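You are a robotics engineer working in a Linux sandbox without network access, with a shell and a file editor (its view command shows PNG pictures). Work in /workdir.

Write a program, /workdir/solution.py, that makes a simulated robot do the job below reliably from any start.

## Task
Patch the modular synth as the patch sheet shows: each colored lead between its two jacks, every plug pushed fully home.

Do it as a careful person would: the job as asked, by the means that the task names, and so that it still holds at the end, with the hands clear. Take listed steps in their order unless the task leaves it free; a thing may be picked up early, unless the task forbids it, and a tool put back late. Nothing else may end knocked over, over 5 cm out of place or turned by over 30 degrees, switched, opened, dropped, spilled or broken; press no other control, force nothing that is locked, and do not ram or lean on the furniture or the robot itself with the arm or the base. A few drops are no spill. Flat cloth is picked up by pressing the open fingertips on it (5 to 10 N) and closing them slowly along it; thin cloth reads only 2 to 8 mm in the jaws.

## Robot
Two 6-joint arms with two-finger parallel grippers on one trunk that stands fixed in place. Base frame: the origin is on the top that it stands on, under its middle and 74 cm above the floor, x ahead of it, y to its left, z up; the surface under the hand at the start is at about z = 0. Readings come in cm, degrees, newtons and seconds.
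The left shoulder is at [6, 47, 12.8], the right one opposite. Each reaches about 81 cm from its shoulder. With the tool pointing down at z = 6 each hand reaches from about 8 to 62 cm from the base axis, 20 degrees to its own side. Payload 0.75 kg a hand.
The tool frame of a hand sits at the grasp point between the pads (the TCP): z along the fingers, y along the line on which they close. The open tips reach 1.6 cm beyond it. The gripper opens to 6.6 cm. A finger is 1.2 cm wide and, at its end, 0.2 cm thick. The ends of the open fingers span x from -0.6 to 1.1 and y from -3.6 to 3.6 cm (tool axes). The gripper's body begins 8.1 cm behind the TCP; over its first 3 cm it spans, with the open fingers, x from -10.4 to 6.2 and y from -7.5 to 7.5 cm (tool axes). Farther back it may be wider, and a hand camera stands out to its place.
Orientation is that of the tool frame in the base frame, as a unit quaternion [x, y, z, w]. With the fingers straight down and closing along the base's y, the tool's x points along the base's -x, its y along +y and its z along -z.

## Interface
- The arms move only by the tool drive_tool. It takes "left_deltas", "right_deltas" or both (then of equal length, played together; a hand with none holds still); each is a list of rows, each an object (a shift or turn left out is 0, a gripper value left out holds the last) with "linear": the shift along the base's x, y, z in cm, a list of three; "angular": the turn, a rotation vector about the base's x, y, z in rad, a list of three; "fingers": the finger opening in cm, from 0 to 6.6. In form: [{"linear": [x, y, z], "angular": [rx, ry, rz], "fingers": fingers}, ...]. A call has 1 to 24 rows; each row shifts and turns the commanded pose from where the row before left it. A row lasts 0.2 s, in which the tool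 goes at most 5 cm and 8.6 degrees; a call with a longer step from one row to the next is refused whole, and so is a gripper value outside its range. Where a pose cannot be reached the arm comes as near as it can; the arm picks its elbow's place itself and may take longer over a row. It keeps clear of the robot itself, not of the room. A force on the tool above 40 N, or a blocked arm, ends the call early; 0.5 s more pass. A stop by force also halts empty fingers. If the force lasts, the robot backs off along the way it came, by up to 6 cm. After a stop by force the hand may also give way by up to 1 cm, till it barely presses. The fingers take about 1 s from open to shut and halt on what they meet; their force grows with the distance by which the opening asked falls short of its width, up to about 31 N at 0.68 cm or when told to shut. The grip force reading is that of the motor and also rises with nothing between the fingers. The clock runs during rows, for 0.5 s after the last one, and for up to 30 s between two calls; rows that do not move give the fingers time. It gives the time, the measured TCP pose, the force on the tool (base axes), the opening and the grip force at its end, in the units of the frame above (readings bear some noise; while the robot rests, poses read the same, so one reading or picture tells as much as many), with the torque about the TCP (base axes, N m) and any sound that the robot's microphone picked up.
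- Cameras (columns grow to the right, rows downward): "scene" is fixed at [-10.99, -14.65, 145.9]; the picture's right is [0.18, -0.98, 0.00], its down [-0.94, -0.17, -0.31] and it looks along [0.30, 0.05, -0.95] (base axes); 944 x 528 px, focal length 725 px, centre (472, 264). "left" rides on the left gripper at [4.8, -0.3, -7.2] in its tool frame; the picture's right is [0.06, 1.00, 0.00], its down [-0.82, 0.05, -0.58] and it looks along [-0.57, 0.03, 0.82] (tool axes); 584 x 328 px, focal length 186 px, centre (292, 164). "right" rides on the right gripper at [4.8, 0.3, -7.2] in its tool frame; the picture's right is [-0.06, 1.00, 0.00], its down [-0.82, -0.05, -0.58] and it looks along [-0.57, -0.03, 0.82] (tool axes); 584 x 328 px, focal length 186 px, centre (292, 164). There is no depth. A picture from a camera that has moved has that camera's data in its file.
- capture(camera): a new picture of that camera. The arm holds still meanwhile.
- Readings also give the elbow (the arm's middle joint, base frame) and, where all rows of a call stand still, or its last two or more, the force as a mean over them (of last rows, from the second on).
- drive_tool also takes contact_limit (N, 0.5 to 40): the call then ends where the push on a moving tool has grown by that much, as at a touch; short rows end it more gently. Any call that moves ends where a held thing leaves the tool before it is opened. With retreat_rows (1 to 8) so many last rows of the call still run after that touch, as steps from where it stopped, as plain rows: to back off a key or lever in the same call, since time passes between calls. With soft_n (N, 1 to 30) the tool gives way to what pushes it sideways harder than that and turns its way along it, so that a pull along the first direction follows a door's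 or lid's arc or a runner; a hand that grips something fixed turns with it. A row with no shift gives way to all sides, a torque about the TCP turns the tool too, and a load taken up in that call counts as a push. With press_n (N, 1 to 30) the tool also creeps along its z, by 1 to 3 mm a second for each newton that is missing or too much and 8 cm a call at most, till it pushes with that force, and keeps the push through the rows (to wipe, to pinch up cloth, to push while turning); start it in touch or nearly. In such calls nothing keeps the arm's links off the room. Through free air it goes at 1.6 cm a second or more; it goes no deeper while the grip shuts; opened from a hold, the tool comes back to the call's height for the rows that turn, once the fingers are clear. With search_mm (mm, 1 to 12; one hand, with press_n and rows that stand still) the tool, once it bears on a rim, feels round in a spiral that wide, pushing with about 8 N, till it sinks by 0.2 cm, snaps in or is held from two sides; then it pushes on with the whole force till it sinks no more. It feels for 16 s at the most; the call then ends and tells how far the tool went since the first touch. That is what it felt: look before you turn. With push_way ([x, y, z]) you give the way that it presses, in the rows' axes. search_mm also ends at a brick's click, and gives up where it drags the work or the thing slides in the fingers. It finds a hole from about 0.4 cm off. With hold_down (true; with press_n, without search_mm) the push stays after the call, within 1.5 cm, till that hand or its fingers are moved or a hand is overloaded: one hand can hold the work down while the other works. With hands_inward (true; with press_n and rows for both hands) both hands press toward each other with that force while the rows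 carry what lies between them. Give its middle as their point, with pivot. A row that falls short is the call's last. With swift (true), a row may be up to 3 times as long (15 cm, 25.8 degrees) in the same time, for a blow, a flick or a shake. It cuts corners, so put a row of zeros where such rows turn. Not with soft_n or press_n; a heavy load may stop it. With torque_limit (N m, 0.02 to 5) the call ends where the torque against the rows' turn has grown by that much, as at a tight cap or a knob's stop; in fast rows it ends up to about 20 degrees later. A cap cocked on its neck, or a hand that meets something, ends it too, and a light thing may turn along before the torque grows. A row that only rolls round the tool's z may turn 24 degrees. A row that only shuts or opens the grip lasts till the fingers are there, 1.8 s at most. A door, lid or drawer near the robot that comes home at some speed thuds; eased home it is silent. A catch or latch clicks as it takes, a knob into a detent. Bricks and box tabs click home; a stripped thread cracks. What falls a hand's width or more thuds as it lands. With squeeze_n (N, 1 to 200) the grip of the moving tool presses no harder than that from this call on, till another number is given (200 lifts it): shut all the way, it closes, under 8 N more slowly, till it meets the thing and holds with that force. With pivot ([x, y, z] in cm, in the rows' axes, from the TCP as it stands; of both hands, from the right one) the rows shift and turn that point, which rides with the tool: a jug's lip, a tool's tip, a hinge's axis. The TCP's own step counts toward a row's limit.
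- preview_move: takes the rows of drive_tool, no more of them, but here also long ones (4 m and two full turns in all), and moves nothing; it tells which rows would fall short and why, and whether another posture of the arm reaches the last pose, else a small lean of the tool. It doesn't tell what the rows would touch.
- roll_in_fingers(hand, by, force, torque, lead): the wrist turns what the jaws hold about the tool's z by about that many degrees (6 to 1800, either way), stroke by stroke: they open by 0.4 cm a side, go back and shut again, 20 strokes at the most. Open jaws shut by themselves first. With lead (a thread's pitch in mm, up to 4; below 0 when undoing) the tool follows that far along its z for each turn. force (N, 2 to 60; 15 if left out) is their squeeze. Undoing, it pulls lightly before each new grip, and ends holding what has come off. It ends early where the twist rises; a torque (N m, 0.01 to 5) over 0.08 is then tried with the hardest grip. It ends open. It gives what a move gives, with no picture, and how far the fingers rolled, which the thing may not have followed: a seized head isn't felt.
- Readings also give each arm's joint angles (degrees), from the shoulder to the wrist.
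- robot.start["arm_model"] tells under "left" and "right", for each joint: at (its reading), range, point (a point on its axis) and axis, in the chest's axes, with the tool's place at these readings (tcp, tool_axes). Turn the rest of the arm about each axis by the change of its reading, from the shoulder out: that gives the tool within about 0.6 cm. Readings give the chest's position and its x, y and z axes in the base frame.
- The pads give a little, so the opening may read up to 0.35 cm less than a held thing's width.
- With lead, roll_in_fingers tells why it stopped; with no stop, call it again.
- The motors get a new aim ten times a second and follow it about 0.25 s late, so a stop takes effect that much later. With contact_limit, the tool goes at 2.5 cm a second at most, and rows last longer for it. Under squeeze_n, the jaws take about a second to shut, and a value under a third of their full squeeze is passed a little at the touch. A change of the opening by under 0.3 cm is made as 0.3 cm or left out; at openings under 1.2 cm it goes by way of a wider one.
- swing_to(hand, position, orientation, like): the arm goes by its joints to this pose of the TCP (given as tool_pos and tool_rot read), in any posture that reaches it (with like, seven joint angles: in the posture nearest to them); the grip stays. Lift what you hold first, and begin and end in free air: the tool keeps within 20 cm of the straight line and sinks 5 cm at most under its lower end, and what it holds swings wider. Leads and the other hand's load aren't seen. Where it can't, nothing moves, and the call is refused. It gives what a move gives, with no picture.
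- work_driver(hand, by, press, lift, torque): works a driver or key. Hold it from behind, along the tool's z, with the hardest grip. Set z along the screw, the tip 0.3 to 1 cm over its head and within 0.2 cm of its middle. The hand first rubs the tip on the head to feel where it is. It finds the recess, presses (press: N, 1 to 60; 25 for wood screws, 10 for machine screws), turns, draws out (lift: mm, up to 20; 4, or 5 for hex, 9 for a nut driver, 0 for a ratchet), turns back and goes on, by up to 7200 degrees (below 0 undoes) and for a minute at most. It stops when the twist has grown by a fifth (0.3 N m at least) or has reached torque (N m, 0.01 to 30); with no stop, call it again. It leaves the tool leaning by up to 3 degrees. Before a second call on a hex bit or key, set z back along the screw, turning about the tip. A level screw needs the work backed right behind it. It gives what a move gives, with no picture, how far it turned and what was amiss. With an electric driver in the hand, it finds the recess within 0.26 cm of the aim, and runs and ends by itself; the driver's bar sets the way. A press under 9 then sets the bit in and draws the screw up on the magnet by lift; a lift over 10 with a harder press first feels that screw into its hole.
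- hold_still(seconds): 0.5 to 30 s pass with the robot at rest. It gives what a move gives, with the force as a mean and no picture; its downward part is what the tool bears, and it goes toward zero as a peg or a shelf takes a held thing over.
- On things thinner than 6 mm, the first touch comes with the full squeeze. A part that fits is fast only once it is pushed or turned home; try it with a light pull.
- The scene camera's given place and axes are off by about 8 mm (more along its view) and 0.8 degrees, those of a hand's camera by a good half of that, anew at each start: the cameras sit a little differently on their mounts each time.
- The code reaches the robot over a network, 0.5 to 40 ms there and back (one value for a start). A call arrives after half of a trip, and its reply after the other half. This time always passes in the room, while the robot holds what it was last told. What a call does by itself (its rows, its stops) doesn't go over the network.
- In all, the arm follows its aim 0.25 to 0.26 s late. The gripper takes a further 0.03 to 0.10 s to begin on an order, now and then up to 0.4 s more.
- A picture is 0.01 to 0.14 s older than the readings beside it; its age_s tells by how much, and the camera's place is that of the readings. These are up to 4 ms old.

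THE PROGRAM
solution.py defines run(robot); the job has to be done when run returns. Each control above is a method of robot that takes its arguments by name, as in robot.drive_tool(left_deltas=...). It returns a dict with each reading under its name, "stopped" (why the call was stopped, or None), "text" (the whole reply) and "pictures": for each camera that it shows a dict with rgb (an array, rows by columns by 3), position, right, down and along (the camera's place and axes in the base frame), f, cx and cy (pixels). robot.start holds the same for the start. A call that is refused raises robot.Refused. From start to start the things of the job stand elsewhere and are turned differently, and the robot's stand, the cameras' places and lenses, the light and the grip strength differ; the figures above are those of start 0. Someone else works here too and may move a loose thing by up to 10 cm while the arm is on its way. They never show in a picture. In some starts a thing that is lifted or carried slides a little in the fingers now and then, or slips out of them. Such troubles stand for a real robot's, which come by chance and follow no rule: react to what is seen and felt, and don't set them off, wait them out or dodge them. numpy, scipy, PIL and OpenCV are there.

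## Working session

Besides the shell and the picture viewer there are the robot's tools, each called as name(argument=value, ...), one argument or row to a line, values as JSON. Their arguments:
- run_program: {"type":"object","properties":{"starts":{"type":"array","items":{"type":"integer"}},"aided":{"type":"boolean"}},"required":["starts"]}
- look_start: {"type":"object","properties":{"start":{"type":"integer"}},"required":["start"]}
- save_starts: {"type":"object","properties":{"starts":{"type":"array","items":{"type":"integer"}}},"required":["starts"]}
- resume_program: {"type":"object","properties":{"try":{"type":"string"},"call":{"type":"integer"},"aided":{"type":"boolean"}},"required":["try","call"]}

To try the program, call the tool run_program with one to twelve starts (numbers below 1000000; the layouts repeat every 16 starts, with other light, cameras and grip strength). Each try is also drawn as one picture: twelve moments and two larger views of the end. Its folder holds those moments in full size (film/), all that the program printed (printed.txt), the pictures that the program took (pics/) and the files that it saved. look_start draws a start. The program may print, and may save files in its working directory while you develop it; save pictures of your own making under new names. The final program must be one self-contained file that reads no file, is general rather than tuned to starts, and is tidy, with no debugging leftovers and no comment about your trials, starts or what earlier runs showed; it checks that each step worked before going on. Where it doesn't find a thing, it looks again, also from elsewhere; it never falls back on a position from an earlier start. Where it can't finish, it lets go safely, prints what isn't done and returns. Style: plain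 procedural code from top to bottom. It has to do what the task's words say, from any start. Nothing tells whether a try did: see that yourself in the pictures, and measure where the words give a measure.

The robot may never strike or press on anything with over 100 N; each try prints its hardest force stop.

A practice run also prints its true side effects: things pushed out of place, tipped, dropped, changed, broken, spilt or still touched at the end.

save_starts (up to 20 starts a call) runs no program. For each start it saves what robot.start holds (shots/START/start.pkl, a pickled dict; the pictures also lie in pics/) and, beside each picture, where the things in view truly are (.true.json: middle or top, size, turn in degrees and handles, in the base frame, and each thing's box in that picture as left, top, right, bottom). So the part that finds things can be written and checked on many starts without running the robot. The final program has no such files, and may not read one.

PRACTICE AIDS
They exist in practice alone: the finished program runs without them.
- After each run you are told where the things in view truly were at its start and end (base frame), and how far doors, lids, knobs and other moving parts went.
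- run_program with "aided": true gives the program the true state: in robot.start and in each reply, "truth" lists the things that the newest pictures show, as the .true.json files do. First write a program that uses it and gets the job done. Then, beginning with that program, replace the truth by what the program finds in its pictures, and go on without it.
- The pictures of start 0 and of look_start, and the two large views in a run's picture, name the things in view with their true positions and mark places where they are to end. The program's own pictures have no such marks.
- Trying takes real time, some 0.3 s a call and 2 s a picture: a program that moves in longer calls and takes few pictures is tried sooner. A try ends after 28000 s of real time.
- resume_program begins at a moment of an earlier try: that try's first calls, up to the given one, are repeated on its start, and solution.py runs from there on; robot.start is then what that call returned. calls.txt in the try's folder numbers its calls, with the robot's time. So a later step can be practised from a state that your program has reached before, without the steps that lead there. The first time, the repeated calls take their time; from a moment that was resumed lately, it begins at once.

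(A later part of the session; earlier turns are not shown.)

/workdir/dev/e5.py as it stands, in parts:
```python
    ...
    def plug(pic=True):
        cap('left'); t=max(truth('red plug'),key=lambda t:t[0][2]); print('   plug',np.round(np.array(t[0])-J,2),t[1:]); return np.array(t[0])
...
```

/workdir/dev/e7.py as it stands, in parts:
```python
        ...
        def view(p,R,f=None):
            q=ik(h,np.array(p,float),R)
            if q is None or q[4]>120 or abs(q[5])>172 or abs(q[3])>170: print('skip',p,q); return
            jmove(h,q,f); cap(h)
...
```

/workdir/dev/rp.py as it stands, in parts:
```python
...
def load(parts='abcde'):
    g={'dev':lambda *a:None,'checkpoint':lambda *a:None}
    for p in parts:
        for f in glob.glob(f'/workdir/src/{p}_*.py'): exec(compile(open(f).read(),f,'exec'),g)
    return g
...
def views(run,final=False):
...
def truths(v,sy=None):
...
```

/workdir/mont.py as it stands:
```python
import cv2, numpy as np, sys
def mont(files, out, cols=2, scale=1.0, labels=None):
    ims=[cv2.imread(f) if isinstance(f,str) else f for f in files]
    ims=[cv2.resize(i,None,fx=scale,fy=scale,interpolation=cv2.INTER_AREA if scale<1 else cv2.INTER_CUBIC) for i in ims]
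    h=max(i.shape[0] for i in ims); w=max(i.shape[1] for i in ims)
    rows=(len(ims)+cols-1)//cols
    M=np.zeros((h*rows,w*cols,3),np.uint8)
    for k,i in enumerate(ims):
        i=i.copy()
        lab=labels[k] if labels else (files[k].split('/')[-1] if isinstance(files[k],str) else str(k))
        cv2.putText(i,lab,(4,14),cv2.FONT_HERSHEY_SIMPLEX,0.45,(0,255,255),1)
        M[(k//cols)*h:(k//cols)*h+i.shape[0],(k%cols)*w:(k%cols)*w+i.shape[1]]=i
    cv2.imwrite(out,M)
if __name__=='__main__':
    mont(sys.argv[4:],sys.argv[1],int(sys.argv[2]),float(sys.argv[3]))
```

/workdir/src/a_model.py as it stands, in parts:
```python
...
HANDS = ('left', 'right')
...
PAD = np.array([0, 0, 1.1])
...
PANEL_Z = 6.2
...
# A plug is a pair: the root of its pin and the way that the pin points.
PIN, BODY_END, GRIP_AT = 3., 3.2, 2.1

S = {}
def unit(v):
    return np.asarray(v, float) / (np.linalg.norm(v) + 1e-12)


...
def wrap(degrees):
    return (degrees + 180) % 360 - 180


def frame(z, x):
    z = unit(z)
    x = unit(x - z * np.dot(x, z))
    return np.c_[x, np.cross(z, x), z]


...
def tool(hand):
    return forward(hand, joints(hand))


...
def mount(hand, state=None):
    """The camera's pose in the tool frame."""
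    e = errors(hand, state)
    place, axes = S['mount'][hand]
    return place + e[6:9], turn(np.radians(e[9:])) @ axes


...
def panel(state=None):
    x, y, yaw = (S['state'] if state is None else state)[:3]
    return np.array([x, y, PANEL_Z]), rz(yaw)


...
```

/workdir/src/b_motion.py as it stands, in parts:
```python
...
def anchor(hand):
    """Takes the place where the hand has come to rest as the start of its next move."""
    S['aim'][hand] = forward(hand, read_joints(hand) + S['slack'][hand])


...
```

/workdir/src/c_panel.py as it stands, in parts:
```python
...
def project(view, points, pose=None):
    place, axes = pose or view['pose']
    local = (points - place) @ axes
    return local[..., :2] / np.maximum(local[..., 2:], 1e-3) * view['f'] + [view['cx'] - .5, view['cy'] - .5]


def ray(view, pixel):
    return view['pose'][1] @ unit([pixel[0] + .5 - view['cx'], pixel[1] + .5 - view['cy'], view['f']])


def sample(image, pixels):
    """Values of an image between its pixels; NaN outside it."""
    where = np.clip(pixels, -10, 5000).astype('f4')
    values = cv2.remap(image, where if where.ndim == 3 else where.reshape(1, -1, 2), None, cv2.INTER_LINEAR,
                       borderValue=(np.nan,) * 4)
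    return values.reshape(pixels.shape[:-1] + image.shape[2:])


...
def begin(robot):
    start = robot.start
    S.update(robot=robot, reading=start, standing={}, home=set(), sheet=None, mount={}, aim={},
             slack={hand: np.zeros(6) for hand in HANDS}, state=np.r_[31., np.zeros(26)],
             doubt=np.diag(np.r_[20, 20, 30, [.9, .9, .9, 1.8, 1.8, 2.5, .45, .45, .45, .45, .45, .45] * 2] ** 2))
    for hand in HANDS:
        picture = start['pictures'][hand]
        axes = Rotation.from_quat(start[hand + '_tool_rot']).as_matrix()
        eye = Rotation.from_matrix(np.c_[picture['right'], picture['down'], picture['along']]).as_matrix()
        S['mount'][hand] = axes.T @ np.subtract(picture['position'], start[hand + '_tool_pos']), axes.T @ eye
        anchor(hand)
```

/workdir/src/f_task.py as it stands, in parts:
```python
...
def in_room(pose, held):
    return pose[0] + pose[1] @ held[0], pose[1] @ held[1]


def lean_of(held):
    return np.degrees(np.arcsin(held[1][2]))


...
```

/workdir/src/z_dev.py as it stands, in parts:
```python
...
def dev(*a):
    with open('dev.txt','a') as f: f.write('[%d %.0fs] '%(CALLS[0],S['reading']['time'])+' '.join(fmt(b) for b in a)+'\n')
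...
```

```bash
cd /workdir && cat > src/d_plugs.py <<'E'


def tint(view, colour):
    """How much each pixel looks like that colour's plastic, from 0 to 1."""
    if colour not in view:
        rgb = cv2.GaussianBlur(view['rgb'].astype('f4') / S['white'][view['hand']], (0, 0), .7)
        hue, saturation, value = cv2.split(cv2.cvtColor(rgb, cv2.COLOR_RGB2HSV))
        middle, spread, least = COLOURS[colour]
        view[colour] = (np.clip((spread - np.abs(wrap(hue - middle))) / 4 + .5, 0, 1)
                        * np.clip((saturation - least) / .25 + .5, 0, 1) * np.clip(saturation * value / 8 - 1, 0, 1))
    return view[colour]


def plug_outline():
    """Groups of points on a plug's edges (along the pin, sideways, toward the eye), with normals and weights."""
    groups = []
    for side in (-1, 1):
        for back, front, r0, r1, weight in ((-3.1, -2, .7, .7, 1), (-1.9, -.8, .7, .7, 1), (-4.1, -3.5, .28, .42, .5),
                                            (.3, 1.3, .27, .27, .6), (1.5, 2.5, .27, .27, .8)):
            groups.append((np.linspace([back, side * r0, 0], [front, side * r1, 0], 4), [0, side, 0], weight))
        arc = np.radians(np.linspace(5, 50, 4) * side)
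        for along, radius, weight in ((-BODY_END, .7, 1), (-COLLAR, .68, 1.2), (0, .66, .5)):
            groups.append((np.c_[np.full(4, along), radius * np.sin(arc), radius * np.cos(arc)], [1, 0, 0], weight))
    groups.append((np.array([[PIN - .07, -.1, 0], [PIN, -.03, 0], [PIN, .03, 0], [PIN - .07, .1, 0]]), [1, 0, 0], 1.2))
    points, normals, weights = (np.array(column, float) for column in zip(*groups))
    return points, normals[:, None], weights / weights.sum()


def plug_patches():
    """Points that show a plug's colour (weights above 0) or must not show it."""
    body = [(s, u, .4, 1 / 15) for s in np.linspace(-2.95, -.85, 5) for u in (-.45, 0, .45)]
    tail = [(s, 0, 0, .1) for s in (-3.6, -4, -4.5, -5)]
    beside = [(s, u, 0, -1 / 12) for s in (-2.9, -2.2, -1.5, -.9) for u in (-1, 1)]
    neck = [(s, u, 0, -1 / 14) for s in (-4.2, -4.8) for u in (-.65, .65)]
    front = [(-.25, u, .5, -1 / 10) for u in (-.4, 0, .4)] + [(s, 0, 0, -1 / 10) for s in (.4, 1.2, 2)]
    table = np.array(body + tail + beside + neck + front)
    return table[:, :3], table[:, 3] / 1.4


OUTLINE, PATCHES = plug_outline(), plug_patches()


def plug_score(view, colour, roots, ways, pixels=None):
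    """How well a picture agrees with each of many plug poses: by colour alone or, with pixels, by edges too."""
    sight = view['pose'][0] - roots + 1.9 * ways
    toward = sight - ways * np.sum(sight * ways, axis=1, keepdims=True)
    toward /= np.linalg.norm(toward, axis=1, keepdims=True) + 1e-9
    axes = np.stack([ways, np.cross(toward, ways), toward], 1)
    shown = sample(tint(view, colour), project(view, roots[:, None] + PATCHES[0] @ axes))
    score = np.nan_to_num(shown, nan=.25) @ PATCHES[1]
    if pixels is None:
        return score
    if 'shades' not in view:
        view['shades'] = cv2.GaussianBlur(view['rgb'].astype('f4'), (0, 0), .7)
    points, normals, weights = OUTLINE
    step = (pixels / view['f'] * np.linalg.norm(sight, axis=1))[:, None, None, None] * normals
    inner, outer = [sample(view['shades'], project(view, roots[:, None] + (points + s).reshape(len(roots), -1, 3) @ axes))
                    .reshape(len(roots), -1, 4, 3).mean(2) for s in (-step, step)]
    edges = np.nan_to_num(np.linalg.norm(inner - outer, axis=2) / (np.linalg.norm(inner + outer, axis=2) + 40))
    return .6 * score + edges / (edges + .12) @ weights


def fit_plug(views, colour, plug, spread, penalty=None, rounds=16):
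    """The plug's pose that suits the pictures best, and how well the last one shows it (about 0 to 1).

    The search starts within `spread` of the given pose: across the line of sight, along it, and in direction.
    """
    chance = np.random.default_rng(1)
    middle = plug[0] - GRIP_AT * plug[1]
    sight = frame(middle - views[-1]['pose'][0], np.array([.36, .48, .8]))
    turns = frame(plug[1], np.array([.8, .36, .48]))[:, :2]
    mean, shape = np.zeros(5), np.diag(np.repeat(spread, (2, 1, 2))) ** 2
    for k in range(rounds):
        tries = chance.multivariate_normal(mean, shape, 300 if k else 1200)
        tries[0] = mean
        ways = plug[1] + tries[:, 3:] @ turns.T
        ways /= np.linalg.norm(ways, axis=1, keepdims=True)
        roots = middle + tries[:, :3] @ sight.T + GRIP_AT * ways
        scores = [plug_score(view, colour, roots, ways, max(3 - k / 3, 1.)) for view in views]
        order = np.argsort((penalty(roots, ways) if penalty else 0) - np.sum(scores, axis=0))[:30]
        moved = tries[order] - mean
        mean, shape = tries[order].mean(0), .25 * shape + .75 * moved.T @ moved / len(order) + 1e-8 * np.eye(5)
    best = order[:1]
    return (roots[best[0]], ways[best[0]]), plug_score(views[-1], colour, roots[best], ways[best])[0]
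E
python3 - <<'E'
import re
p='/workdir/src/a_model.py'; s=open(p).read()
s=s.replace("PIN, BODY_END, GRIP_AT = 3., 3.2, 2.1\n","""PIN, COLLAR, BODY_END, GRIP_AT = 3., .6, 3.2, 2.1
# The leads' colours: hue, its tolerance, and the least saturation.
COLOURS = {'red': (-1, 12, .55), 'orange': (24, 10, .68), 'yellow': (53, 16, .58), 'green': (133, 28, .38),
           'blue': (225, 20, .5)}
""")
open(p,'w').write(s)
p='/workdir/src/c_panel.py'; s=open(p).read()
s=s.replace("sheet=None, mount={}, aim={},","sheet=None, mount={}, aim={}, white={},")
s=s.replace("        anchor(hand)\n","""        rgb = picture['rgb'].reshape(-1, 3).astype('f4')
        grey = rgb[(rgb.min(1) > .55 * rgb.max(1)) & (rgb.min(1) > 45) & (rgb.max(1) < 245)]
        S['white'][hand] = np.median(grey / grey[:, 1:2], axis=0)
        anchor(hand)
""")
open(p,'w').write(s)
E
cat >> dev/rp.py <<'E'
S['white']={h:np.array([1.15,1,.86],'f4') for h in HANDS}
def draw_plug(v,plug,scale=4,half=None,gamma=.7):
    root,way=plug; c=project(v,root-.3*way); d=np.linalg.norm(root-v['pose'][0])
    half=half or int(4.6*v['f']/max((root-v['pose'][0])@v['pose'][1][:,2],3))
    sc=400/(2*half)
    M=np.array([[sc,0,200-sc*c[0]],[0,sc,200-sc*c[1]]])
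    im=cv2.warpAffine((255*(v['rgb'][...,::-1]/255.)**gamma).astype('u1'),M,(400,400),flags=cv2.INTER_CUBIC)
    sight=v['pose'][0]-root+1.9*way; tw=unit(sight-way*(sight@way)); ax=np.array([way,np.cross(tw,way),tw])
    for p in project(v,root+OUTLINE[0].reshape(-1,3)@ax):
        q=M@[*p,1]; cv2.circle(im,(int(q[0]*16),int(q[1]*16)),14,(0,255,0),-1,cv2.LINE_AA,4)
    return im
E
cat > t13.py <<'E'
from dev.rp import *
import time
ims=[];labs=[]
for run,names in (('013_start0',{'047':'blue','052':'blue','054':'blue','057':'blue','145':'red','149':'red','152':'red','155':'red'}),('015_start0',{'049':'blue','090':'blue'})):
  for v in views(run):
    n=os.path.basename(v['file'])[:3]
    if n in names:
        h=v['hand']; c=names[n]; tp=tool(h); v['pose']=mount(h)
        way=np.array([np.cos(.6),0,np.sin(.6)]); plug=(PAD+GRIP_AT*way,way)
        t=time.time(); p,q=fit_plug([v],c,plug,(.3,.4,.1)); t=time.time()-t
        tr=min([x for x in truths(v) if x[0]==c],key=lambda x:np.linalg.norm(x[1]-tp[0]))
        r=in_room(tp,p)
        print(n,c,'mid',p[0]-GRIP_AT*p[1],'way',p[1],'lean %.1f'%lean_of(p),'tip',p[0]+PIN*p[1],'q %.2f t %.2f'%(q,t),'root-true',r[0]-tr[1],'tilt %.1f'%np.degrees(np.arccos(-r[1][2])),tr[3])
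        ims.append(draw_plug(v,p)); labs.append(n)
mont(ims,'v/m.png',5,1,labs)
E
python3 t13.py
```

```text
047 blue mid [-0.14  0.03  1.14] way [ 0.84 -0.    0.54] lean 32.7 tip [4.15 0.01 3.9 ] q 0.98 t 0.26 root-true [-0.42 -0.02 -0.13] tilt 92.1 90
052 blue mid [-0.31  0.    1.65] way [0.91 0.   0.42] lean 25.0 tip [4.31 0.02 3.8 ] q 1.00 t 0.26 root-true [ 0.29 -0.26 -0.3 ] tilt 10.6 5
054 blue mid [-0.23  0.01  1.57] way [0.94 0.01 0.34] lean 19.6 tip [4.58 0.08 3.28] q 1.00 t 0.18 root-true [ 0.02  0.04 -0.26] tilt 15.5 4
057 blue mid [-0.19  0.01  1.53] way [0.93 0.01 0.36] lean 21.1 tip [4.56 0.07 3.37] q 1.00 t 0.14 root-true [ 0.12 -0.02 -0.18] tilt 11.3 4
145 red mid [-0.51 -0.1   1.28] way [0.87 0.02 0.5 ] lean 30.0 tip [3.91 0.   3.83] q 0.74 t 0.19 root-true [ 0.54 -0.17 -0.3 ] tilt 95.2 90
149 red mid [-0.55 -0.02  1.42] way [ 0.91 -0.01  0.41] lean 24.5 tip [ 4.09 -0.05  3.53] q 1.00 t 0.21 root-true [ 0.25 -0.11 -0.35] tilt 10.5 4
152 red mid [-0.45 -0.01  1.3 ] way [ 0.94 -0.    0.35] lean 20.3 tip [ 4.33 -0.04  3.08] q 0.99 t 0.30 root-true [-0.07 -0.14 -0.35] tilt 14.9 4
155 red mid [-0.39 -0.02  1.22] way [ 0.93 -0.    0.37] lean 21.5 tip [ 4.35 -0.02  3.09] q 0.99 t 0.27 root-true [-0.1  -0.03 -0.24] tilt 9.8 1
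049 blue mid [-0.08  0.01  1.1 ] way [0.84 0.01 0.55] lean 33.2 tip [4.19 0.04 3.9 ] q 1.00 t 0.14 root-true [-0.45  0.02 -0.08] tilt 91.7 90
090 blue mid [-0.28  0.    1.68] way [0.88 0.   0.48] lean 28.5 tip [4.2  0.02 4.11] q 1.00 t 0.30 root-true [-0.15 -0.33 -0.41] tilt 36.8 31
```

View /workdir/v/m.png

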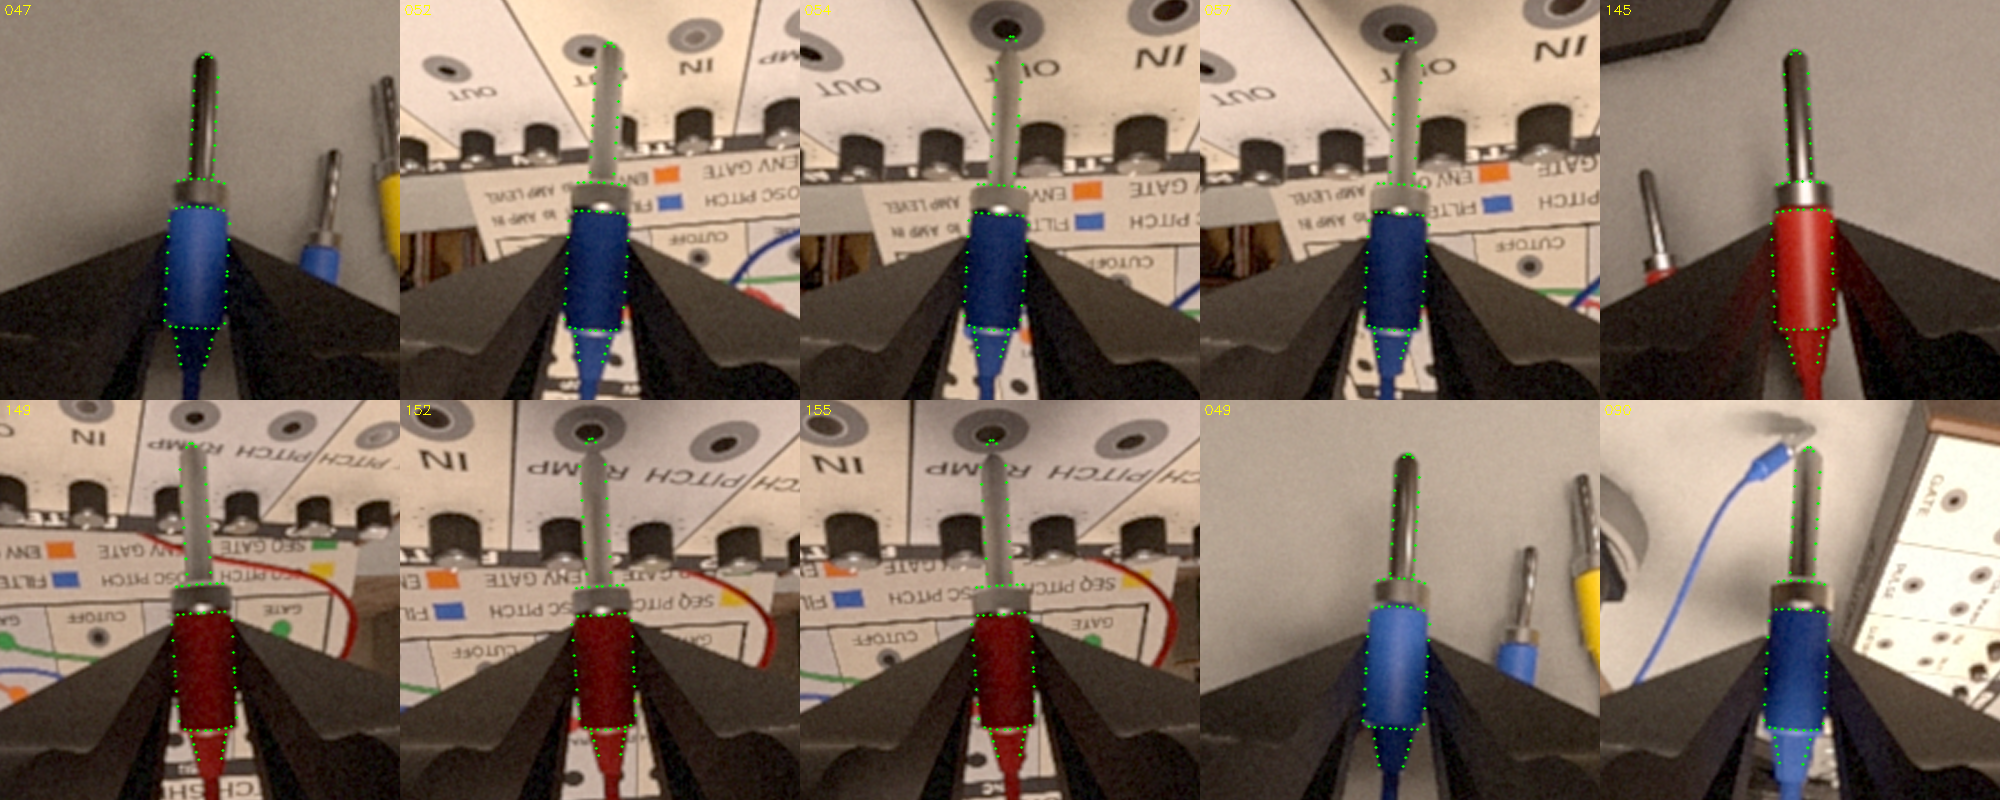

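```bash
cd /workdir && cat >> src/d_plugs.py <<'E'


def middle_of(plug):
    return plug[0] - GRIP_AT * plug[1]


def unrest(roots, ways):
    """A penalty for poses in which a plug does not rest on the table or the panel, or does not lie flat."""
    origin, axes = panel()
    floor = PANEL_Z * np.all(np.abs((roots - 1.5 * ways - origin) @ axes)[:, :2] < [9.2, 18.5], axis=1)
    rise, belly = ways[:, 2], .7 * np.sqrt(1.0001 - ways[:, 2] ** 2)
    gap = roots[:, 2] - floor + np.min([PIN * rise - .1, -belly, -BODY_END * rise - belly], axis=0)
    return np.minimum(.1 * gap ** 2, .06) + .1 * np.clip(-gap - .6, 0, 20) + np.minimum(rise ** 2, .03)


def spot_plugs(view, colour, near=None, within=np.inf):
    """The plugs of that colour in a picture, the clearest first; with near, only those within reach of that point."""
    thickness = cv2.distanceTransform((tint(view, colour) > .5).astype('u1'), cv2.DIST_L2, 5)
    thickness = cv2.GaussianBlur(thickness, (0, 0), 1)
    rows, columns = np.nonzero((thickness >= cv2.dilate(thickness, np.ones((7, 7)))) & (thickness > 1.6))
    chance, eye, seeds = np.random.default_rng(0), view['pose'][0], []
    for k in np.argsort(-thickness[rows, columns])[:40]:
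        sight = ray(view, (columns[k], rows[k]))
        ranges = .7 * view['f'] / thickness[rows[k], columns[k]] / (sight @ view['pose'][1][:, 2])
        ranges *= np.exp(chance.normal(0, .2, 1500))
        ways = chance.normal(0, 1, (1500, 3))
        if sight[2] < -.2:
            ranges[:600], ways[:600, 2] = (.7 - eye[2]) / sight[2], 0
        ways /= np.linalg.norm(ways, axis=1, keepdims=True)
        roots = eye + ranges[:, None] * sight + chance.uniform(1.1, 2.7, (1500, 1)) * ways
        scores = plug_score(view, colour, roots, ways) - unrest(roots, ways)
        if near is not None:
            scores -= np.linalg.norm(roots - near, axis=1) > within
        seeds.append((scores.max(), (roots[scores.argmax()], ways[scores.argmax()])))
    found = []
    for score, plug in sorted(seeds, key=lambda seed: -seed[0])[:6]:
        if score > .42 and all(np.linalg.norm(np.cross(middle_of(other) - eye, unit(middle_of(plug) - eye))) > 1.4
                               for _, other in found):
            plug, quality = fit_plug([view], colour, plug, (.15, .05 * np.linalg.norm(plug[0] - eye), .15), unrest, 10)
            if quality > .6:
                found.append((quality, plug))
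    return sorted(found, key=lambda item: -item[0])
E
cat > t14.py <<'E'
from dev.rp import *
import time
ims=[];labs=[]
for run in sys.argv[1:]:
  for v in views(run,True):
    n=os.path.basename(v['file'])[:3]
    t=time.time(); out=[]
    for c in COLOURS:
        for q,p in spot_plugs(v,c):
            tr=[x for x in truths(v) if x[0]==c]
            e=min([np.linalg.norm(x[1]-p[0]+.1*p[1]) for x in tr] or [99])
            out.append('%s q%.2f d%.0f e%.1f'%(c[:3],q,np.linalg.norm(p[0]-v['pose'][0]),e))
            if e>1.2: ims.append(draw_plug(v,p)); labs.append(n+' '+out[-1]+' z%.1f'%p[0][2])
    print(n,'%.1fs'%(time.time()-t),' | '.join(out))
mont(ims[:40],'v/m.png',8,.6,labs)
E
python3 t14.py 015_start0 012_start3 012_start5
```

```text
042 1.2s ora q1.00 d26 e0.7 | ora q1.00 d23 e0.7 | yel q1.00 d20 e0.6 | yel q1.00 d19 e0.6 | blu q1.00 d16 e0.5
045 1.3s ora q1.00 d20 e0.8 | yel q1.00 d17 e0.7 | yel q1.00 d14 e0.6 | yel q0.61 d13 e5.9 | blu q1.00 d12 e0.5 | blu q0.91 d10 e2.5
049 1.4s ora q1.00 d25 e0.7 | ora q1.00 d22 e0.7 | yel q1.00 d19 e0.7 | yel q1.00 d17 e0.5 | blu q0.99 d10 e0.5 | blu q0.91 d13 e3.7
071 1.1s red q0.72 d57 e81.6 | ora q0.74 d25 e57.2 | yel q0.81 d61 e35.3 | yel q0.71 d56 e47.4 | blu q1.00 d28 e4.6
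073 1.5s red q0.68 d70 e93.8 | ora q0.76 d19 e57.9 | ora q0.64 d34 e53.9 | yel q0.79 d62 e35.4 | yel q0.77 d54 e46.8 | blu q0.98 d28 e2.1 | blu q0.94 d17 e17.3 | blu q0.88 d4 e22.4
076 1.6s red q0.75 d65 e89.2 | red q0.72 d65 e88.3 | ora q0.71 d24 e56.9 | yel q0.79 d61 e35.3 | yel q0.73 d59 e48.7 | blu q0.98 d25 e1.9 | blu q0.95 d19 e16.9 | blu q0.87 d4 e20.3 | blu q0.75 d35 e14.1 | blu q0.61 d42 e11.3
079 1.5s red q0.74 d56 e81.4 | yel q0.78 d61 e35.4 | yel q0.69 d59 e48.5 | blu q0.95 d24 e0.4 | blu q0.95 d18 e16.7 | blu q0.87 d4 e20.8
082 1.5s red q0.73 d72 e96.0 | ora q0.81 d23 e56.9 | ora q0.67 d31 e52.2 | yel q0.79 d62 e35.5 | yel q0.73 d59 e48.6 | blu q0.94 d20 e16.7 | blu q0.85 d13 e13.4 | blu q0.84 d5 e20.3 | blu q0.73 d44 e22.9 | blu q0.73 d34 e11.1
085 1.4s red q0.76 d62 e86.6 | red q0.75 d62 e84.8 | ora q0.73 d24 e57.4 | yel q0.79 d64 e35.6 | yel q0.73 d59 e48.3 | blu q1.00 d25 e1.7 | blu q0.93 d18 e16.2 | blu q0.80 d47 e21.9 | blu q0.74 d5 e20.0
088 1.5s red q0.75 d65 e89.1 | ora q0.63 d31 e51.9 | ora q0.62 d33 e54.0 | yel q0.74 d59 e48.5 | yel q0.68 d64 e33.4 | blu q0.96 d28 e1.8 | blu q0.91 d18 e15.8 | blu q0.87 d13 e17.1 | blu q0.75 d41 e19.6 | blu q0.72 d31 e8.3
090 2.4s red q0.89 d74 e52.2 | red q0.81 d69 e53.7 | red q0.79 d61 e28.9 | red q0.74 d72 e25.4 | red q0.66 d59 e26.9 | ora q0.95 d57 e56.2 | ora q0.78 d18 e53.2 | ora q0.76 d47 e80.0 | yel q0.89 d56 e50.1 | yel q0.84 d56 e47.3 | yel q0.81 d50 e36.9 | gre q0.83 d59 e64.0 | blu q1.00 d10 e0.5 | blu q0.87 d36 e2.2 | blu q0.75 d17 e11.5 | blu q0.70 d95 e80.8
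004 3.0s red q1.00 d43 e0.4 | red q0.99 d40 e0.4 | red q0.93 d42 e45.6 | red q0.93 d43 e49.5 | red q0.70 d44 e49.0 | ora q0.93 d61 e19.8 | ora q0.93 d41 e74.0 | ora q0.91 d46 e57.4 | ora q0.72 d56 e70.0 | yel q0.94 d43 e45.6 | yel q0.89 d62 e0.3 | yel q0.88 d43 e40.9 | yel q0.86 d61 e0.4 | yel q0.76 d49 e33.1 | gre q0.77 d53 e47.6 | gre q0.76 d57 e72.3 | gre q0.76 d48 e1.0 | gre q0.71 d46 e61.9 | blu q0.98 d61 e0.3 | blu q0.97 d60 e0.2 | blu q0.96 d43 e60.2 | blu q0.89 d45 e72.4
006 2.4s red q0.92 d42 e44.4 | red q0.90 d48 e49.9 | red q0.87 d86 e46.8 | red q0.85 d68 e43.4 | ora q0.90 d16 e50.5 | ora q0.77 d65 e69.6 | ora q0.75 d31 e31.7 | ora q0.71 d81 e107.3 | yel q0.84 d40 e46.0 | gre q0.79 d55 e43.0 | blu q0.88 d55 e69.1 | blu q0.72 d50 e61.1 | blu q0.67 d68 e85.4
008 1.7s red q0.84 d30 e48.7 | ora q0.81 d44 e1.6 | ora q0.79 d37 e48.5 | yel q0.84 d34 e33.4 | gre q0.97 d31 e62.1 | gre q0.80 d32 e61.5 | gre q0.70 d40 e42.9 | gre q0.64 d50 e67.5 | gre q0.63 d50 e66.9 | blu q0.80 d41 e59.0
011 2.3s red q0.98 d35 e44.2 | red q0.81 d56 e55.5 | red q0.77 d48 e0.3 | red q0.74 d62 e57.3 | red q0.71 d52 e0.2 | red q0.69 d32 e51.4 | ora q0.83 d68 e82.8 | ora q0.81 d39 e74.3 | ora q0.66 d90 e119.7 | ora q0.65 d71 e104.6 | yel q0.85 d36 e32.8 | yel q0.74 d53 e53.7 | gre q0.99 d30 e61.7 | gre q0.83 d32 e60.6 | gre q0.76 d50 e65.0 | gre q0.73 d56 e60.3 | blu q0.88 d49 e71.2 | blu q0.77 d50 e77.7
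013 2.2s red q0.92 d42 e49.0 | red q0.85 d45 e46.7 | red q0.78 d60 e73.8 | red q0.78 d53 e70.2 | red q0.72 d37 e49.2 | red q0.71 d69 e91.6 | ora q0.80 d87 e103.8 | ora q0.68 d81 e97.5 | yel q0.93 d48 e0.3 | yel q0.89 d39 e41.1 | yel q0.83 d44 e47.0 | yel q0.80 d47 e36.0 | gre q0.84 d43 e65.1 | gre q0.77 d41 e62.7 | blu q0.98 d47 e0.3 | blu q0.83 d45 e1.1 | blu q0.75 d64 e84.8
016 2.3s red q0.90 d54 e67.8 | red q0.86 d57 e34.8 | red q0.83 d68 e63.4 | red q0.82 d72 e84.8 | red q0.65 d82 e56.9 | ora q0.89 d26 e49.0 | ora q0.85 d32 e68.3 | ora q0.80 d52 e61.6 | ora q0.73 d51 e65.5 | ora q0.68 d42 e49.0 | yel q0.87 d49 e34.2 | gre q0.85 d47 e43.8 | gre q0.82 d42 e63.8 | gre q0.71 d71 e86.4 | blu q0.88 d48 e64.3 | blu q0.78 d50 e62.7 | blu q0.69 d54 e76.5
018 3.1s red q0.92 d43 e45.0 | red q0.89 d47 e51.5 | red q0.86 d47 e63.1 | red q0.85 d55 e70.8 | red q0.65 d80 e88.2 | ora q0.85 d56 e25.5 | ora q0.84 d22 e45.4 | ora q0.82 d50 e0.4 | ora q0.81 d54 e16.5 | ora q0.80 d45 e5.2 | yel q0.97 d48 e0.4 | yel q0.95 d46 e0.3 | yel q0.88 d44 e42.3 | yel q0.84 d38 e42.9 | yel q0.73 d52 e39.3 | gre q0.80 d47 e67.1 | gre q0.74 d43 e67.1 | blu q0.89 d55 e68.1
020 1.9s red q0.94 d43 e45.1 | red q0.76 d37 e48.6 | ora q0.89 d20 e57.2 | ora q0.74 d70 e78.8 | ora q0.74 d55 e63.3 | ora q0.73 d40 e64.7 | yel q0.96 d33 e40.7 | yel q0.76 d42 e33.9 | gre q0.76 d60 e45.5 | gre q0.61 d57 e3.8 | gre q0.61 d42 e64.8 | blu q0.85 d47 e63.6 | blu q0.73 d46 e58.4 | blu q0.71 d54 e75.8
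024 2.0s red q0.84 d45 e53.1 | red q0.84 d53 e68.8 | red q0.78 d49 e53.6 | ora q0.78 d52 e58.6 | ora q0.78 d33 e36.3 | ora q0.78 d37 e49.3 | ora q0.67 d56 e29.2 | ora q0.66 d75 e23.4 | yel q0.84 d53 e44.4 | yel q0.75 d61 e39.2 | gre q0.79 d37 e45.0 | blu q0.73 d41 e56.2
027 2.0s red q0.96 d31 e0.2 | red q0.89 d43 e48.1 | red q0.83 d45 e52.6 | ora q0.90 d54 e22.6 | ora q0.83 d45 e66.5 | ora q0.82 d68 e29.2 | ora q0.79 d61 e0.8 | ora q0.77 d41 e57.9 | ora q0.73 d78 e116.8 | yel q0.78 d56 e47.4 | gre q0.88 d40 e43.7 | blu q0.88 d41 e60.3 | blu q0.80 d45 e73.5 | blu q0.72 d44 e57.0
029 2.4s red q0.85 d54 e56.4 | red q0.82 d56 e78.8 | red q0.72 d52 e72.6 | red q0.72 d66 e86.9 | red q0.69 d80 e100.1 | ora q0.88 d26 e36.4 | ora q0.75 d89 e80.8 | ora q0.72 d80 e82.5 | ora q0.72 d38 e35.1 | yel q0.64 d49 e41.2 | yel q0.60 d61 e50.2 | gre q0.96 d43 e46.1 | gre q0.70 d59 e76.3 | blu q0.89 d18 e39.8 | blu q0.89 d53 e21.7 | blu q0.86 d69 e29.5 | blu q0.84 d49 e29.7 | blu q0.76 d46 e61.4
031 2.2s red q0.72 d55 e59.4 | red q0.72 d49 e51.9 | red q0.69 d122 e137.5 | ora q0.93 d25 e64.9 | ora q0.85 d23 e59.4 | ora q0.76 d62 e1.3 | ora q0.68 d66 e102.9 | yel q0.79 d52 e41.3 | yel q0.70 d122 e71.5 | yel q0.69 d58 e46.3 | gre q0.85 d39 e43.6 | blu q0.77 d50 e75.2 | blu q0.75 d49 e61.9 | blu q0.74 d48 e63.9
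034 1.5s red q0.85 d46 e53.0 | ora q0.82 d24 e43.1 | ora q0.81 d27 e42.2 | ora q0.80 d51 e67.8 | ora q0.67 d59 e66.0 | yel q0.85 d44 e44.8 | yel q0.80 d54 e39.6 | gre q0.75 d57 e73.6 | blu q0.92 d38 e70.8 | blu q0.74 d67 e71.7 | blu q0.72 d65 e70.0 | blu q0.65 d59 e78.3
003 1.7s red q0.99 d51 e0.4 | red q0.96 d41 e52.2 | red q0.91 d44 e49.4 | ora q0.67 d53 e0.1 | yel q0.95 d39 e37.2 | yel q0.92 d39 e41.5 | yel q0.81 d46 e27.3 | gre q0.77 d54 e74.7 | gre q0.70 d43 e67.6 | blu q0.93 d48 e0.1 | blu q0.87 d51 e63.8 | blu q0.84 d49 e0.3
006 2.3s red q0.91 d66 e44.1 | red q0.83 d78 e74.0 | red q0.82 d35 e56.5 | red q0.75 d56 e20.4 | red q0.69 d69 e21.4 | ora q0.86 d23 e51.7 | ora q0.77 d49 e75.5 | ora q0.76 d58 e78.6 | ora q0.75 d19 e46.3 | ora q0.73 d38 e66.0 | yel q0.99 d40 e42.7 | yel q0.84 d42 e29.2 | yel q0.83 d40 e40.1 | yel q0.73 d69 e58.7 | gre q0.85 d38 e70.2 | gre q0.77 d57 e49.9 | gre q0.65 d63 e74.2 | blu q0.67 d47 e58.7
008 2.4s red q0.89 d53 e0.1 | red q0.76 d47 e2.6 | red q0.68 d56 e58.9 | red q0.67 d57 e63.4 | ora q0.78 d35 e46.9 | gre q0.99 d31 e67.7 | gre q0.74 d50 e73.4 | gre q0.74 d52 e67.0 | gre q0.70 d50 e75.4 | gre q0.63 d54 e61.8 | blu q0.76 d38 e56.1
010 1.3s red q0.80 d48 e0.2 | red q0.73 d52 e0.4 | red q0.72 d83 e45.8 | ora q0.78 d60 e88.0 | ora q0.75 d85 e112.6 | ora q0.64 d66 e76.6 | ora q0.63 d36 e46.0 | ora q0.62 d60 e74.0 | gre q0.82 d55 e52.1 | gre q0.79 d43 e16.3 | blu q0.63 d39 e58.2
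013 2.4s red q0.92 d42 e48.6 | red q0.90 d48 e69.3 | red q0.90 d46 e0.4 | red q0.89 d44 e53.6 | red q0.80 d60 e77.3 | red q0.80 d75 e49.4 | ora q0.94 d49 e28.0 | ora q0.89 d14 e52.9 | ora q0.88 d49 e0.3 | ora q0.82 d55 e58.3 | ora q0.71 d44 e44.6 | yel q0.95 d47 e0.3 | yel q0.92 d41 e37.6 | yel q0.90 d41 e42.0 | yel q0.80 d49 e32.6 | gre q0.87 d44 e70.2 | gre q0.72 d55 e50.8 | gre q0.69 d43 e69.1 | blu q0.81 d56 e68.4 | blu q0.75 d70 e87.3
015 2.0s red q0.71 d51 e21.5 | red q0.61 d60 e43.0 | ora q0.81 d26 e64.4 | ora q0.77 d67 e107.6 | ora q0.76 d52 e88.9 | ora q0.75 d32 e58.2 | ora q0.75 d17 e54.5 | yel q0.73 d81 e111.3 | yel q0.73 d81 e65.6 | yel q0.73 d116 e96.3 | gre q0.61 d94 e104.2 | blu q0.90 d76 e85.5 | blu q0.71 d56 e76.4
017 2.6s red q0.90 d45 e49.5 | red q0.86 d49 e56.4 | red q0.82 d64 e90.2 | red q0.81 d62 e79.2 | red q0.77 d58 e78.2 | ora q0.87 d23 e42.6 | ora q0.87 d56 e69.5 | ora q0.86 d48 e0.2 | yel q0.88 d43 e42.8 | yel q0.80 d36 e36.6 | gre q0.85 d50 e73.2 | gre q0.75 d55 e50.4
020 2.3s red q0.98 d39 e48.0 | red q0.85 d50 e1.2 | red q0.83 d73 e71.3 | red q0.79 d60 e22.8 | red q0.69 d53 e1.4 | red q0.66 d61 e59.3 | ora q0.82 d44 e75.9 | ora q0.78 d28 e63.0 | ora q0.77 d23 e59.3 | ora q0.75 d21 e54.2 | ora q0.75 d24 e57.6 | ora q0.75 d64 e71.4 | yel q0.85 d43 e27.7 | gre q0.99 d41 e68.7 | gre q0.83 d41 e67.1 | gre q0.70 d57 e72.4 | blu q0.78 d62 e81.3
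024 2.3s red q0.92 d43 e0.5 | red q0.92 d48 e51.2 | red q0.88 d46 e0.2 | red q0.83 d42 e51.1 | ora q0.83 d62 e0.1 | ora q0.75 d46 e73.9 | ora q0.72 d58 e64.8 | ora q0.72 d54 e54.7 | ora q0.66 d72 e81.7 | yel q0.86 d56 e81.9 | yel q0.72 d52 e80.8 | yel q0.72 d54 e28.5 | yel q0.71 d56 e3.9 | yel q0.70 d56 e4.3 | gre q0.88 d52 e0.3 | gre q0.85 d56 e0.3 | gre q0.78 d56 e52.5 | blu q0.78 d53 e73.3 | blu q0.70 d44 e58.6 | blu q0.62 d47 e55.5
026 1.8s red q0.81 d47 e63.4 | red q0.76 d56 e55.4 | red q0.74 d62 e63.3 | ora q0.81 d48 e52.1 | ora q0.78 d36 e35.5 | ora q0.72 d49 e31.6 | ora q0.64 d28 e43.1 | yel q0.82 d63 e4.9 | yel q0.73 d69 e43.1 | gre q0.86 d46 e48.9 | blu q0.78 d49 e59.4
028 1.8s red q0.99 d34 e0.4 | red q0.99 d32 e0.4 | ora q0.76 d34 e58.9 | ora q0.72 d39 e45.3 | blu q0.78 d42 e55.9
031 1.4s ora q0.72 d44 e24.7 | ora q0.70 d60 e62.1 | yel q0.79 d48 e36.1 | yel q0.74 d58 e5.3 | yel q0.72 d57 e5.3 | yel q0.72 d53 e26.1 | gre q0.72 d69 e88.8 | gre q0.70 d49 e69.8 | blu q0.78 d61 e0.2 | blu q0.72 d61 e0.5
033 2.3s red q0.95 d38 e0.4 | red q0.85 d35 e0.6 | red q0.77 d68 e44.8 | ora q0.85 d32 e70.8 | ora q0.78 d34 e77.6 | ora q0.75 d43 e58.3 | ora q0.75 d20 e58.9 | ora q0.74 d61 e93.0 | ora q0.74 d57 e55.8 | yel q0.97 d58 e39.5 | yel q0.90 d57 e43.2 | yel q0.80 d61 e30.9 | yel q0.60 d44 e20.3 | gre q0.92 d43 e2.2 | gre q0.74 d49 e52.0 | gre q0.71 d52 e71.1 | blu q0.73 d49 e69.1 | blu q0.64 d64 e68.9
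036 1.3s red q0.77 d50 e54.5 | red q0.72 d50 e51.8 | ora q0.81 d58 e31.1 | ora q0.78 d72 e64.4 | ora q0.74 d92 e73.4 | ora q0.67 d52 e11.3 | ora q0.67 d106 e118.1 | yel q0.78 d53 e38.3 | yel q0.70 d63 e45.1 | blu q0.92 d52 e0.3
038 1.7s red q0.99 d35 e0.2 | red q0.98 d33 e0.0 | red q0.83 d66 e31.4 | red q0.76 d57 e57.6 | ora q0.96 d31 e51.9 | ora q0.96 d28 e63.4 | ora q0.94 d24 e62.6 | yel q0.84 d73 e45.7 | yel q0.62 d63 e97.6 | gre q0.74 d24 e19.7 | gre q0.72 d49 e52.4 | blu q0.78 d57 e63.7
040 1.6s red q0.90 d48 e51.5 | red q0.84 d51 e56.9 | ora q0.61 d27 e41.0 | yel q0.81 d56 e41.8 | yel q0.76 d56 e37.0 | gre q0.72 d67 e82.6 | blu q0.90 d34 e63.3 | blu q0.82 d51 e60.2 | blu q0.63 d48 e56.5
```

View /workdir/v/m.png

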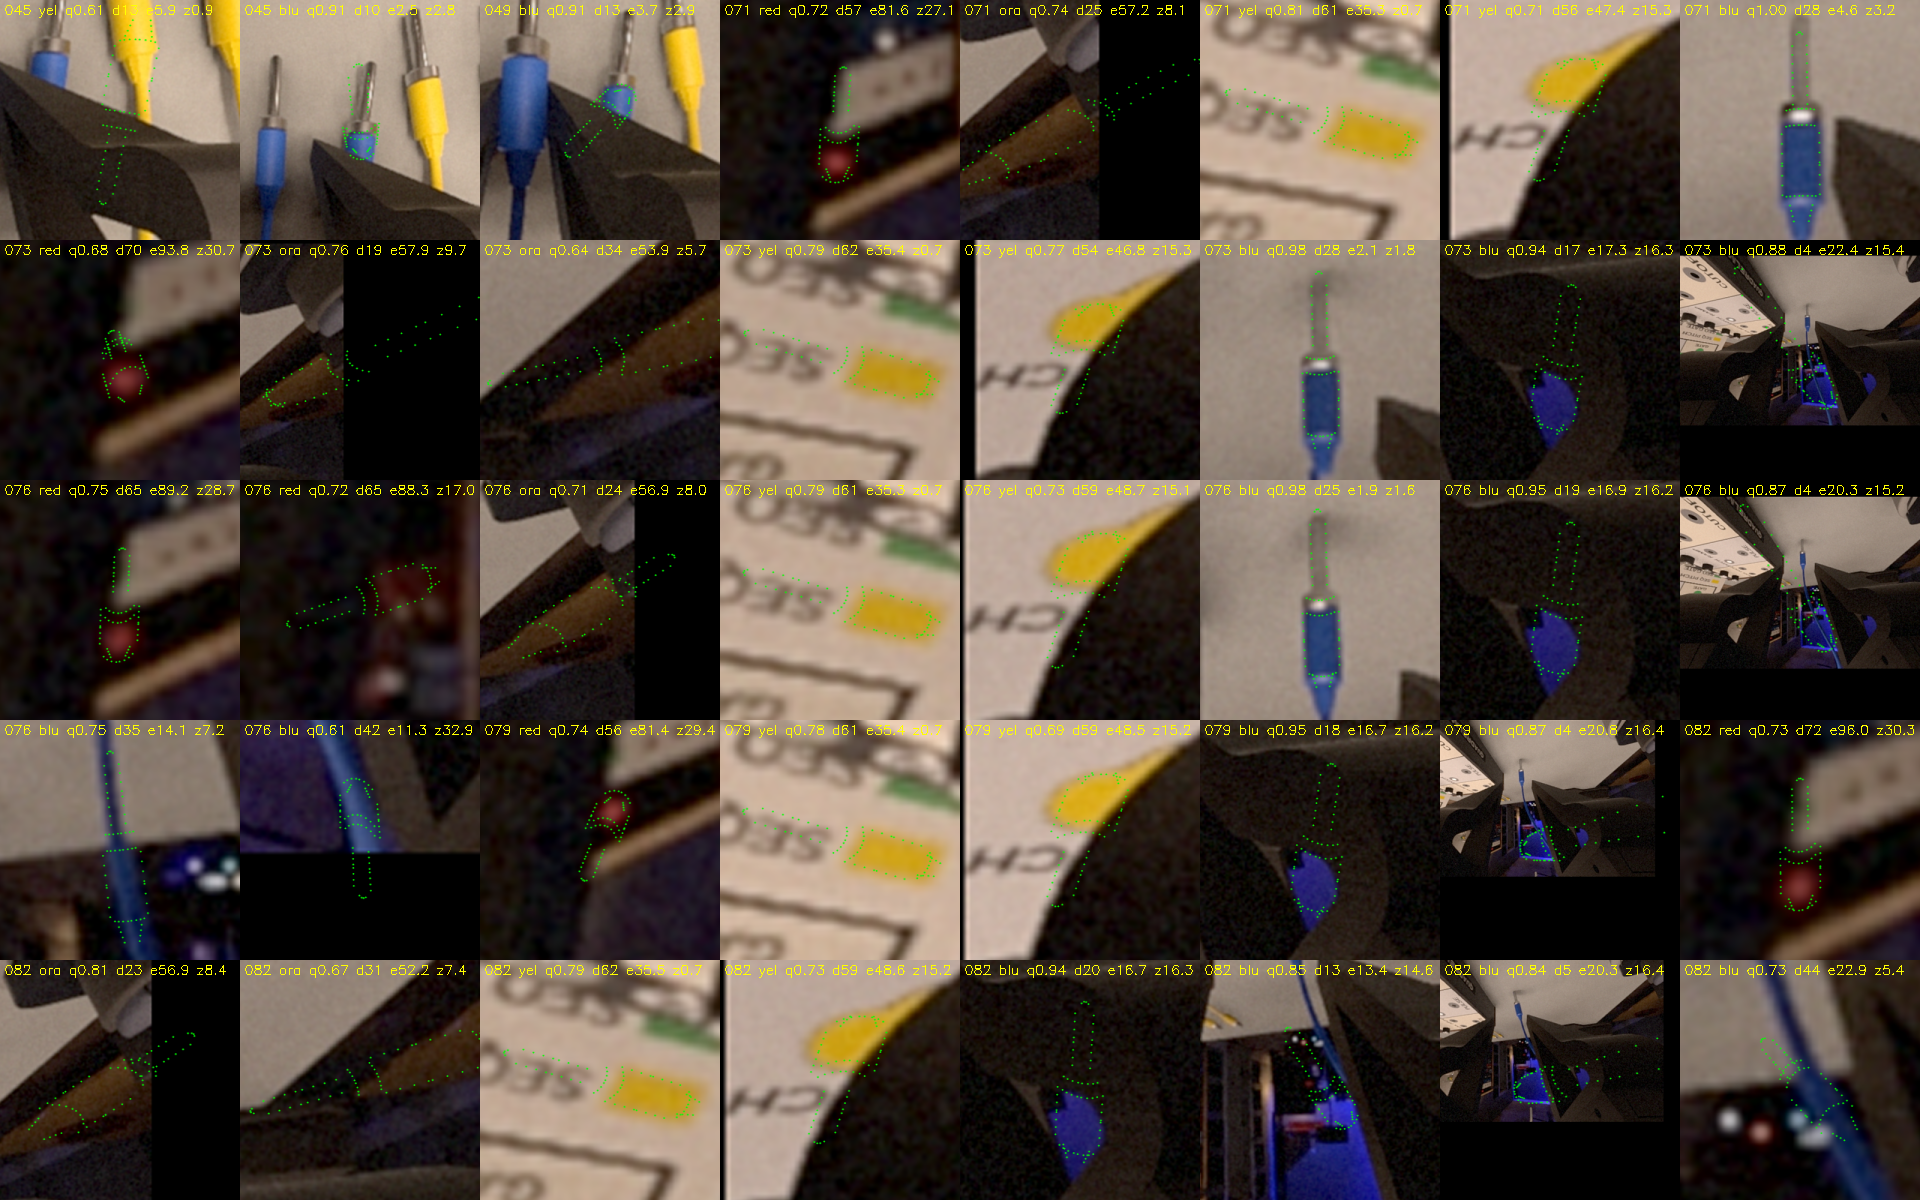

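```bash
cd /workdir && python3 mont.py v/m.png 3 1.0 $(ls runs/012_start3/pics/*left.png | sed -n 2,9p) $(ls runs/012_start5/pics/*right.png | sed -n 6,9p); python3 - <<'E'
import json,glob
for k in range(16):
    T=json.load(open(glob.glob(f'/workdir/shots/{k}/pics/*scene.true.json')[0]))['things']
    s=[t for t in T if 'sheet' in t['name']][0]; y=[t for t in T if 'synth' in t['name']][0]
    print(k,s['centre'],s['yaw'],s.get('size'),'|',y['centre'][:2],y['yaw'],[t['name'] for t in T if not any(w in t['name'] for w in('plug','lead','synth','sheet'))])
E
```

```text
Traceback (most recent call last):
  File "<stdin>", line 4, in <module>
IndexError: list index out of range
```

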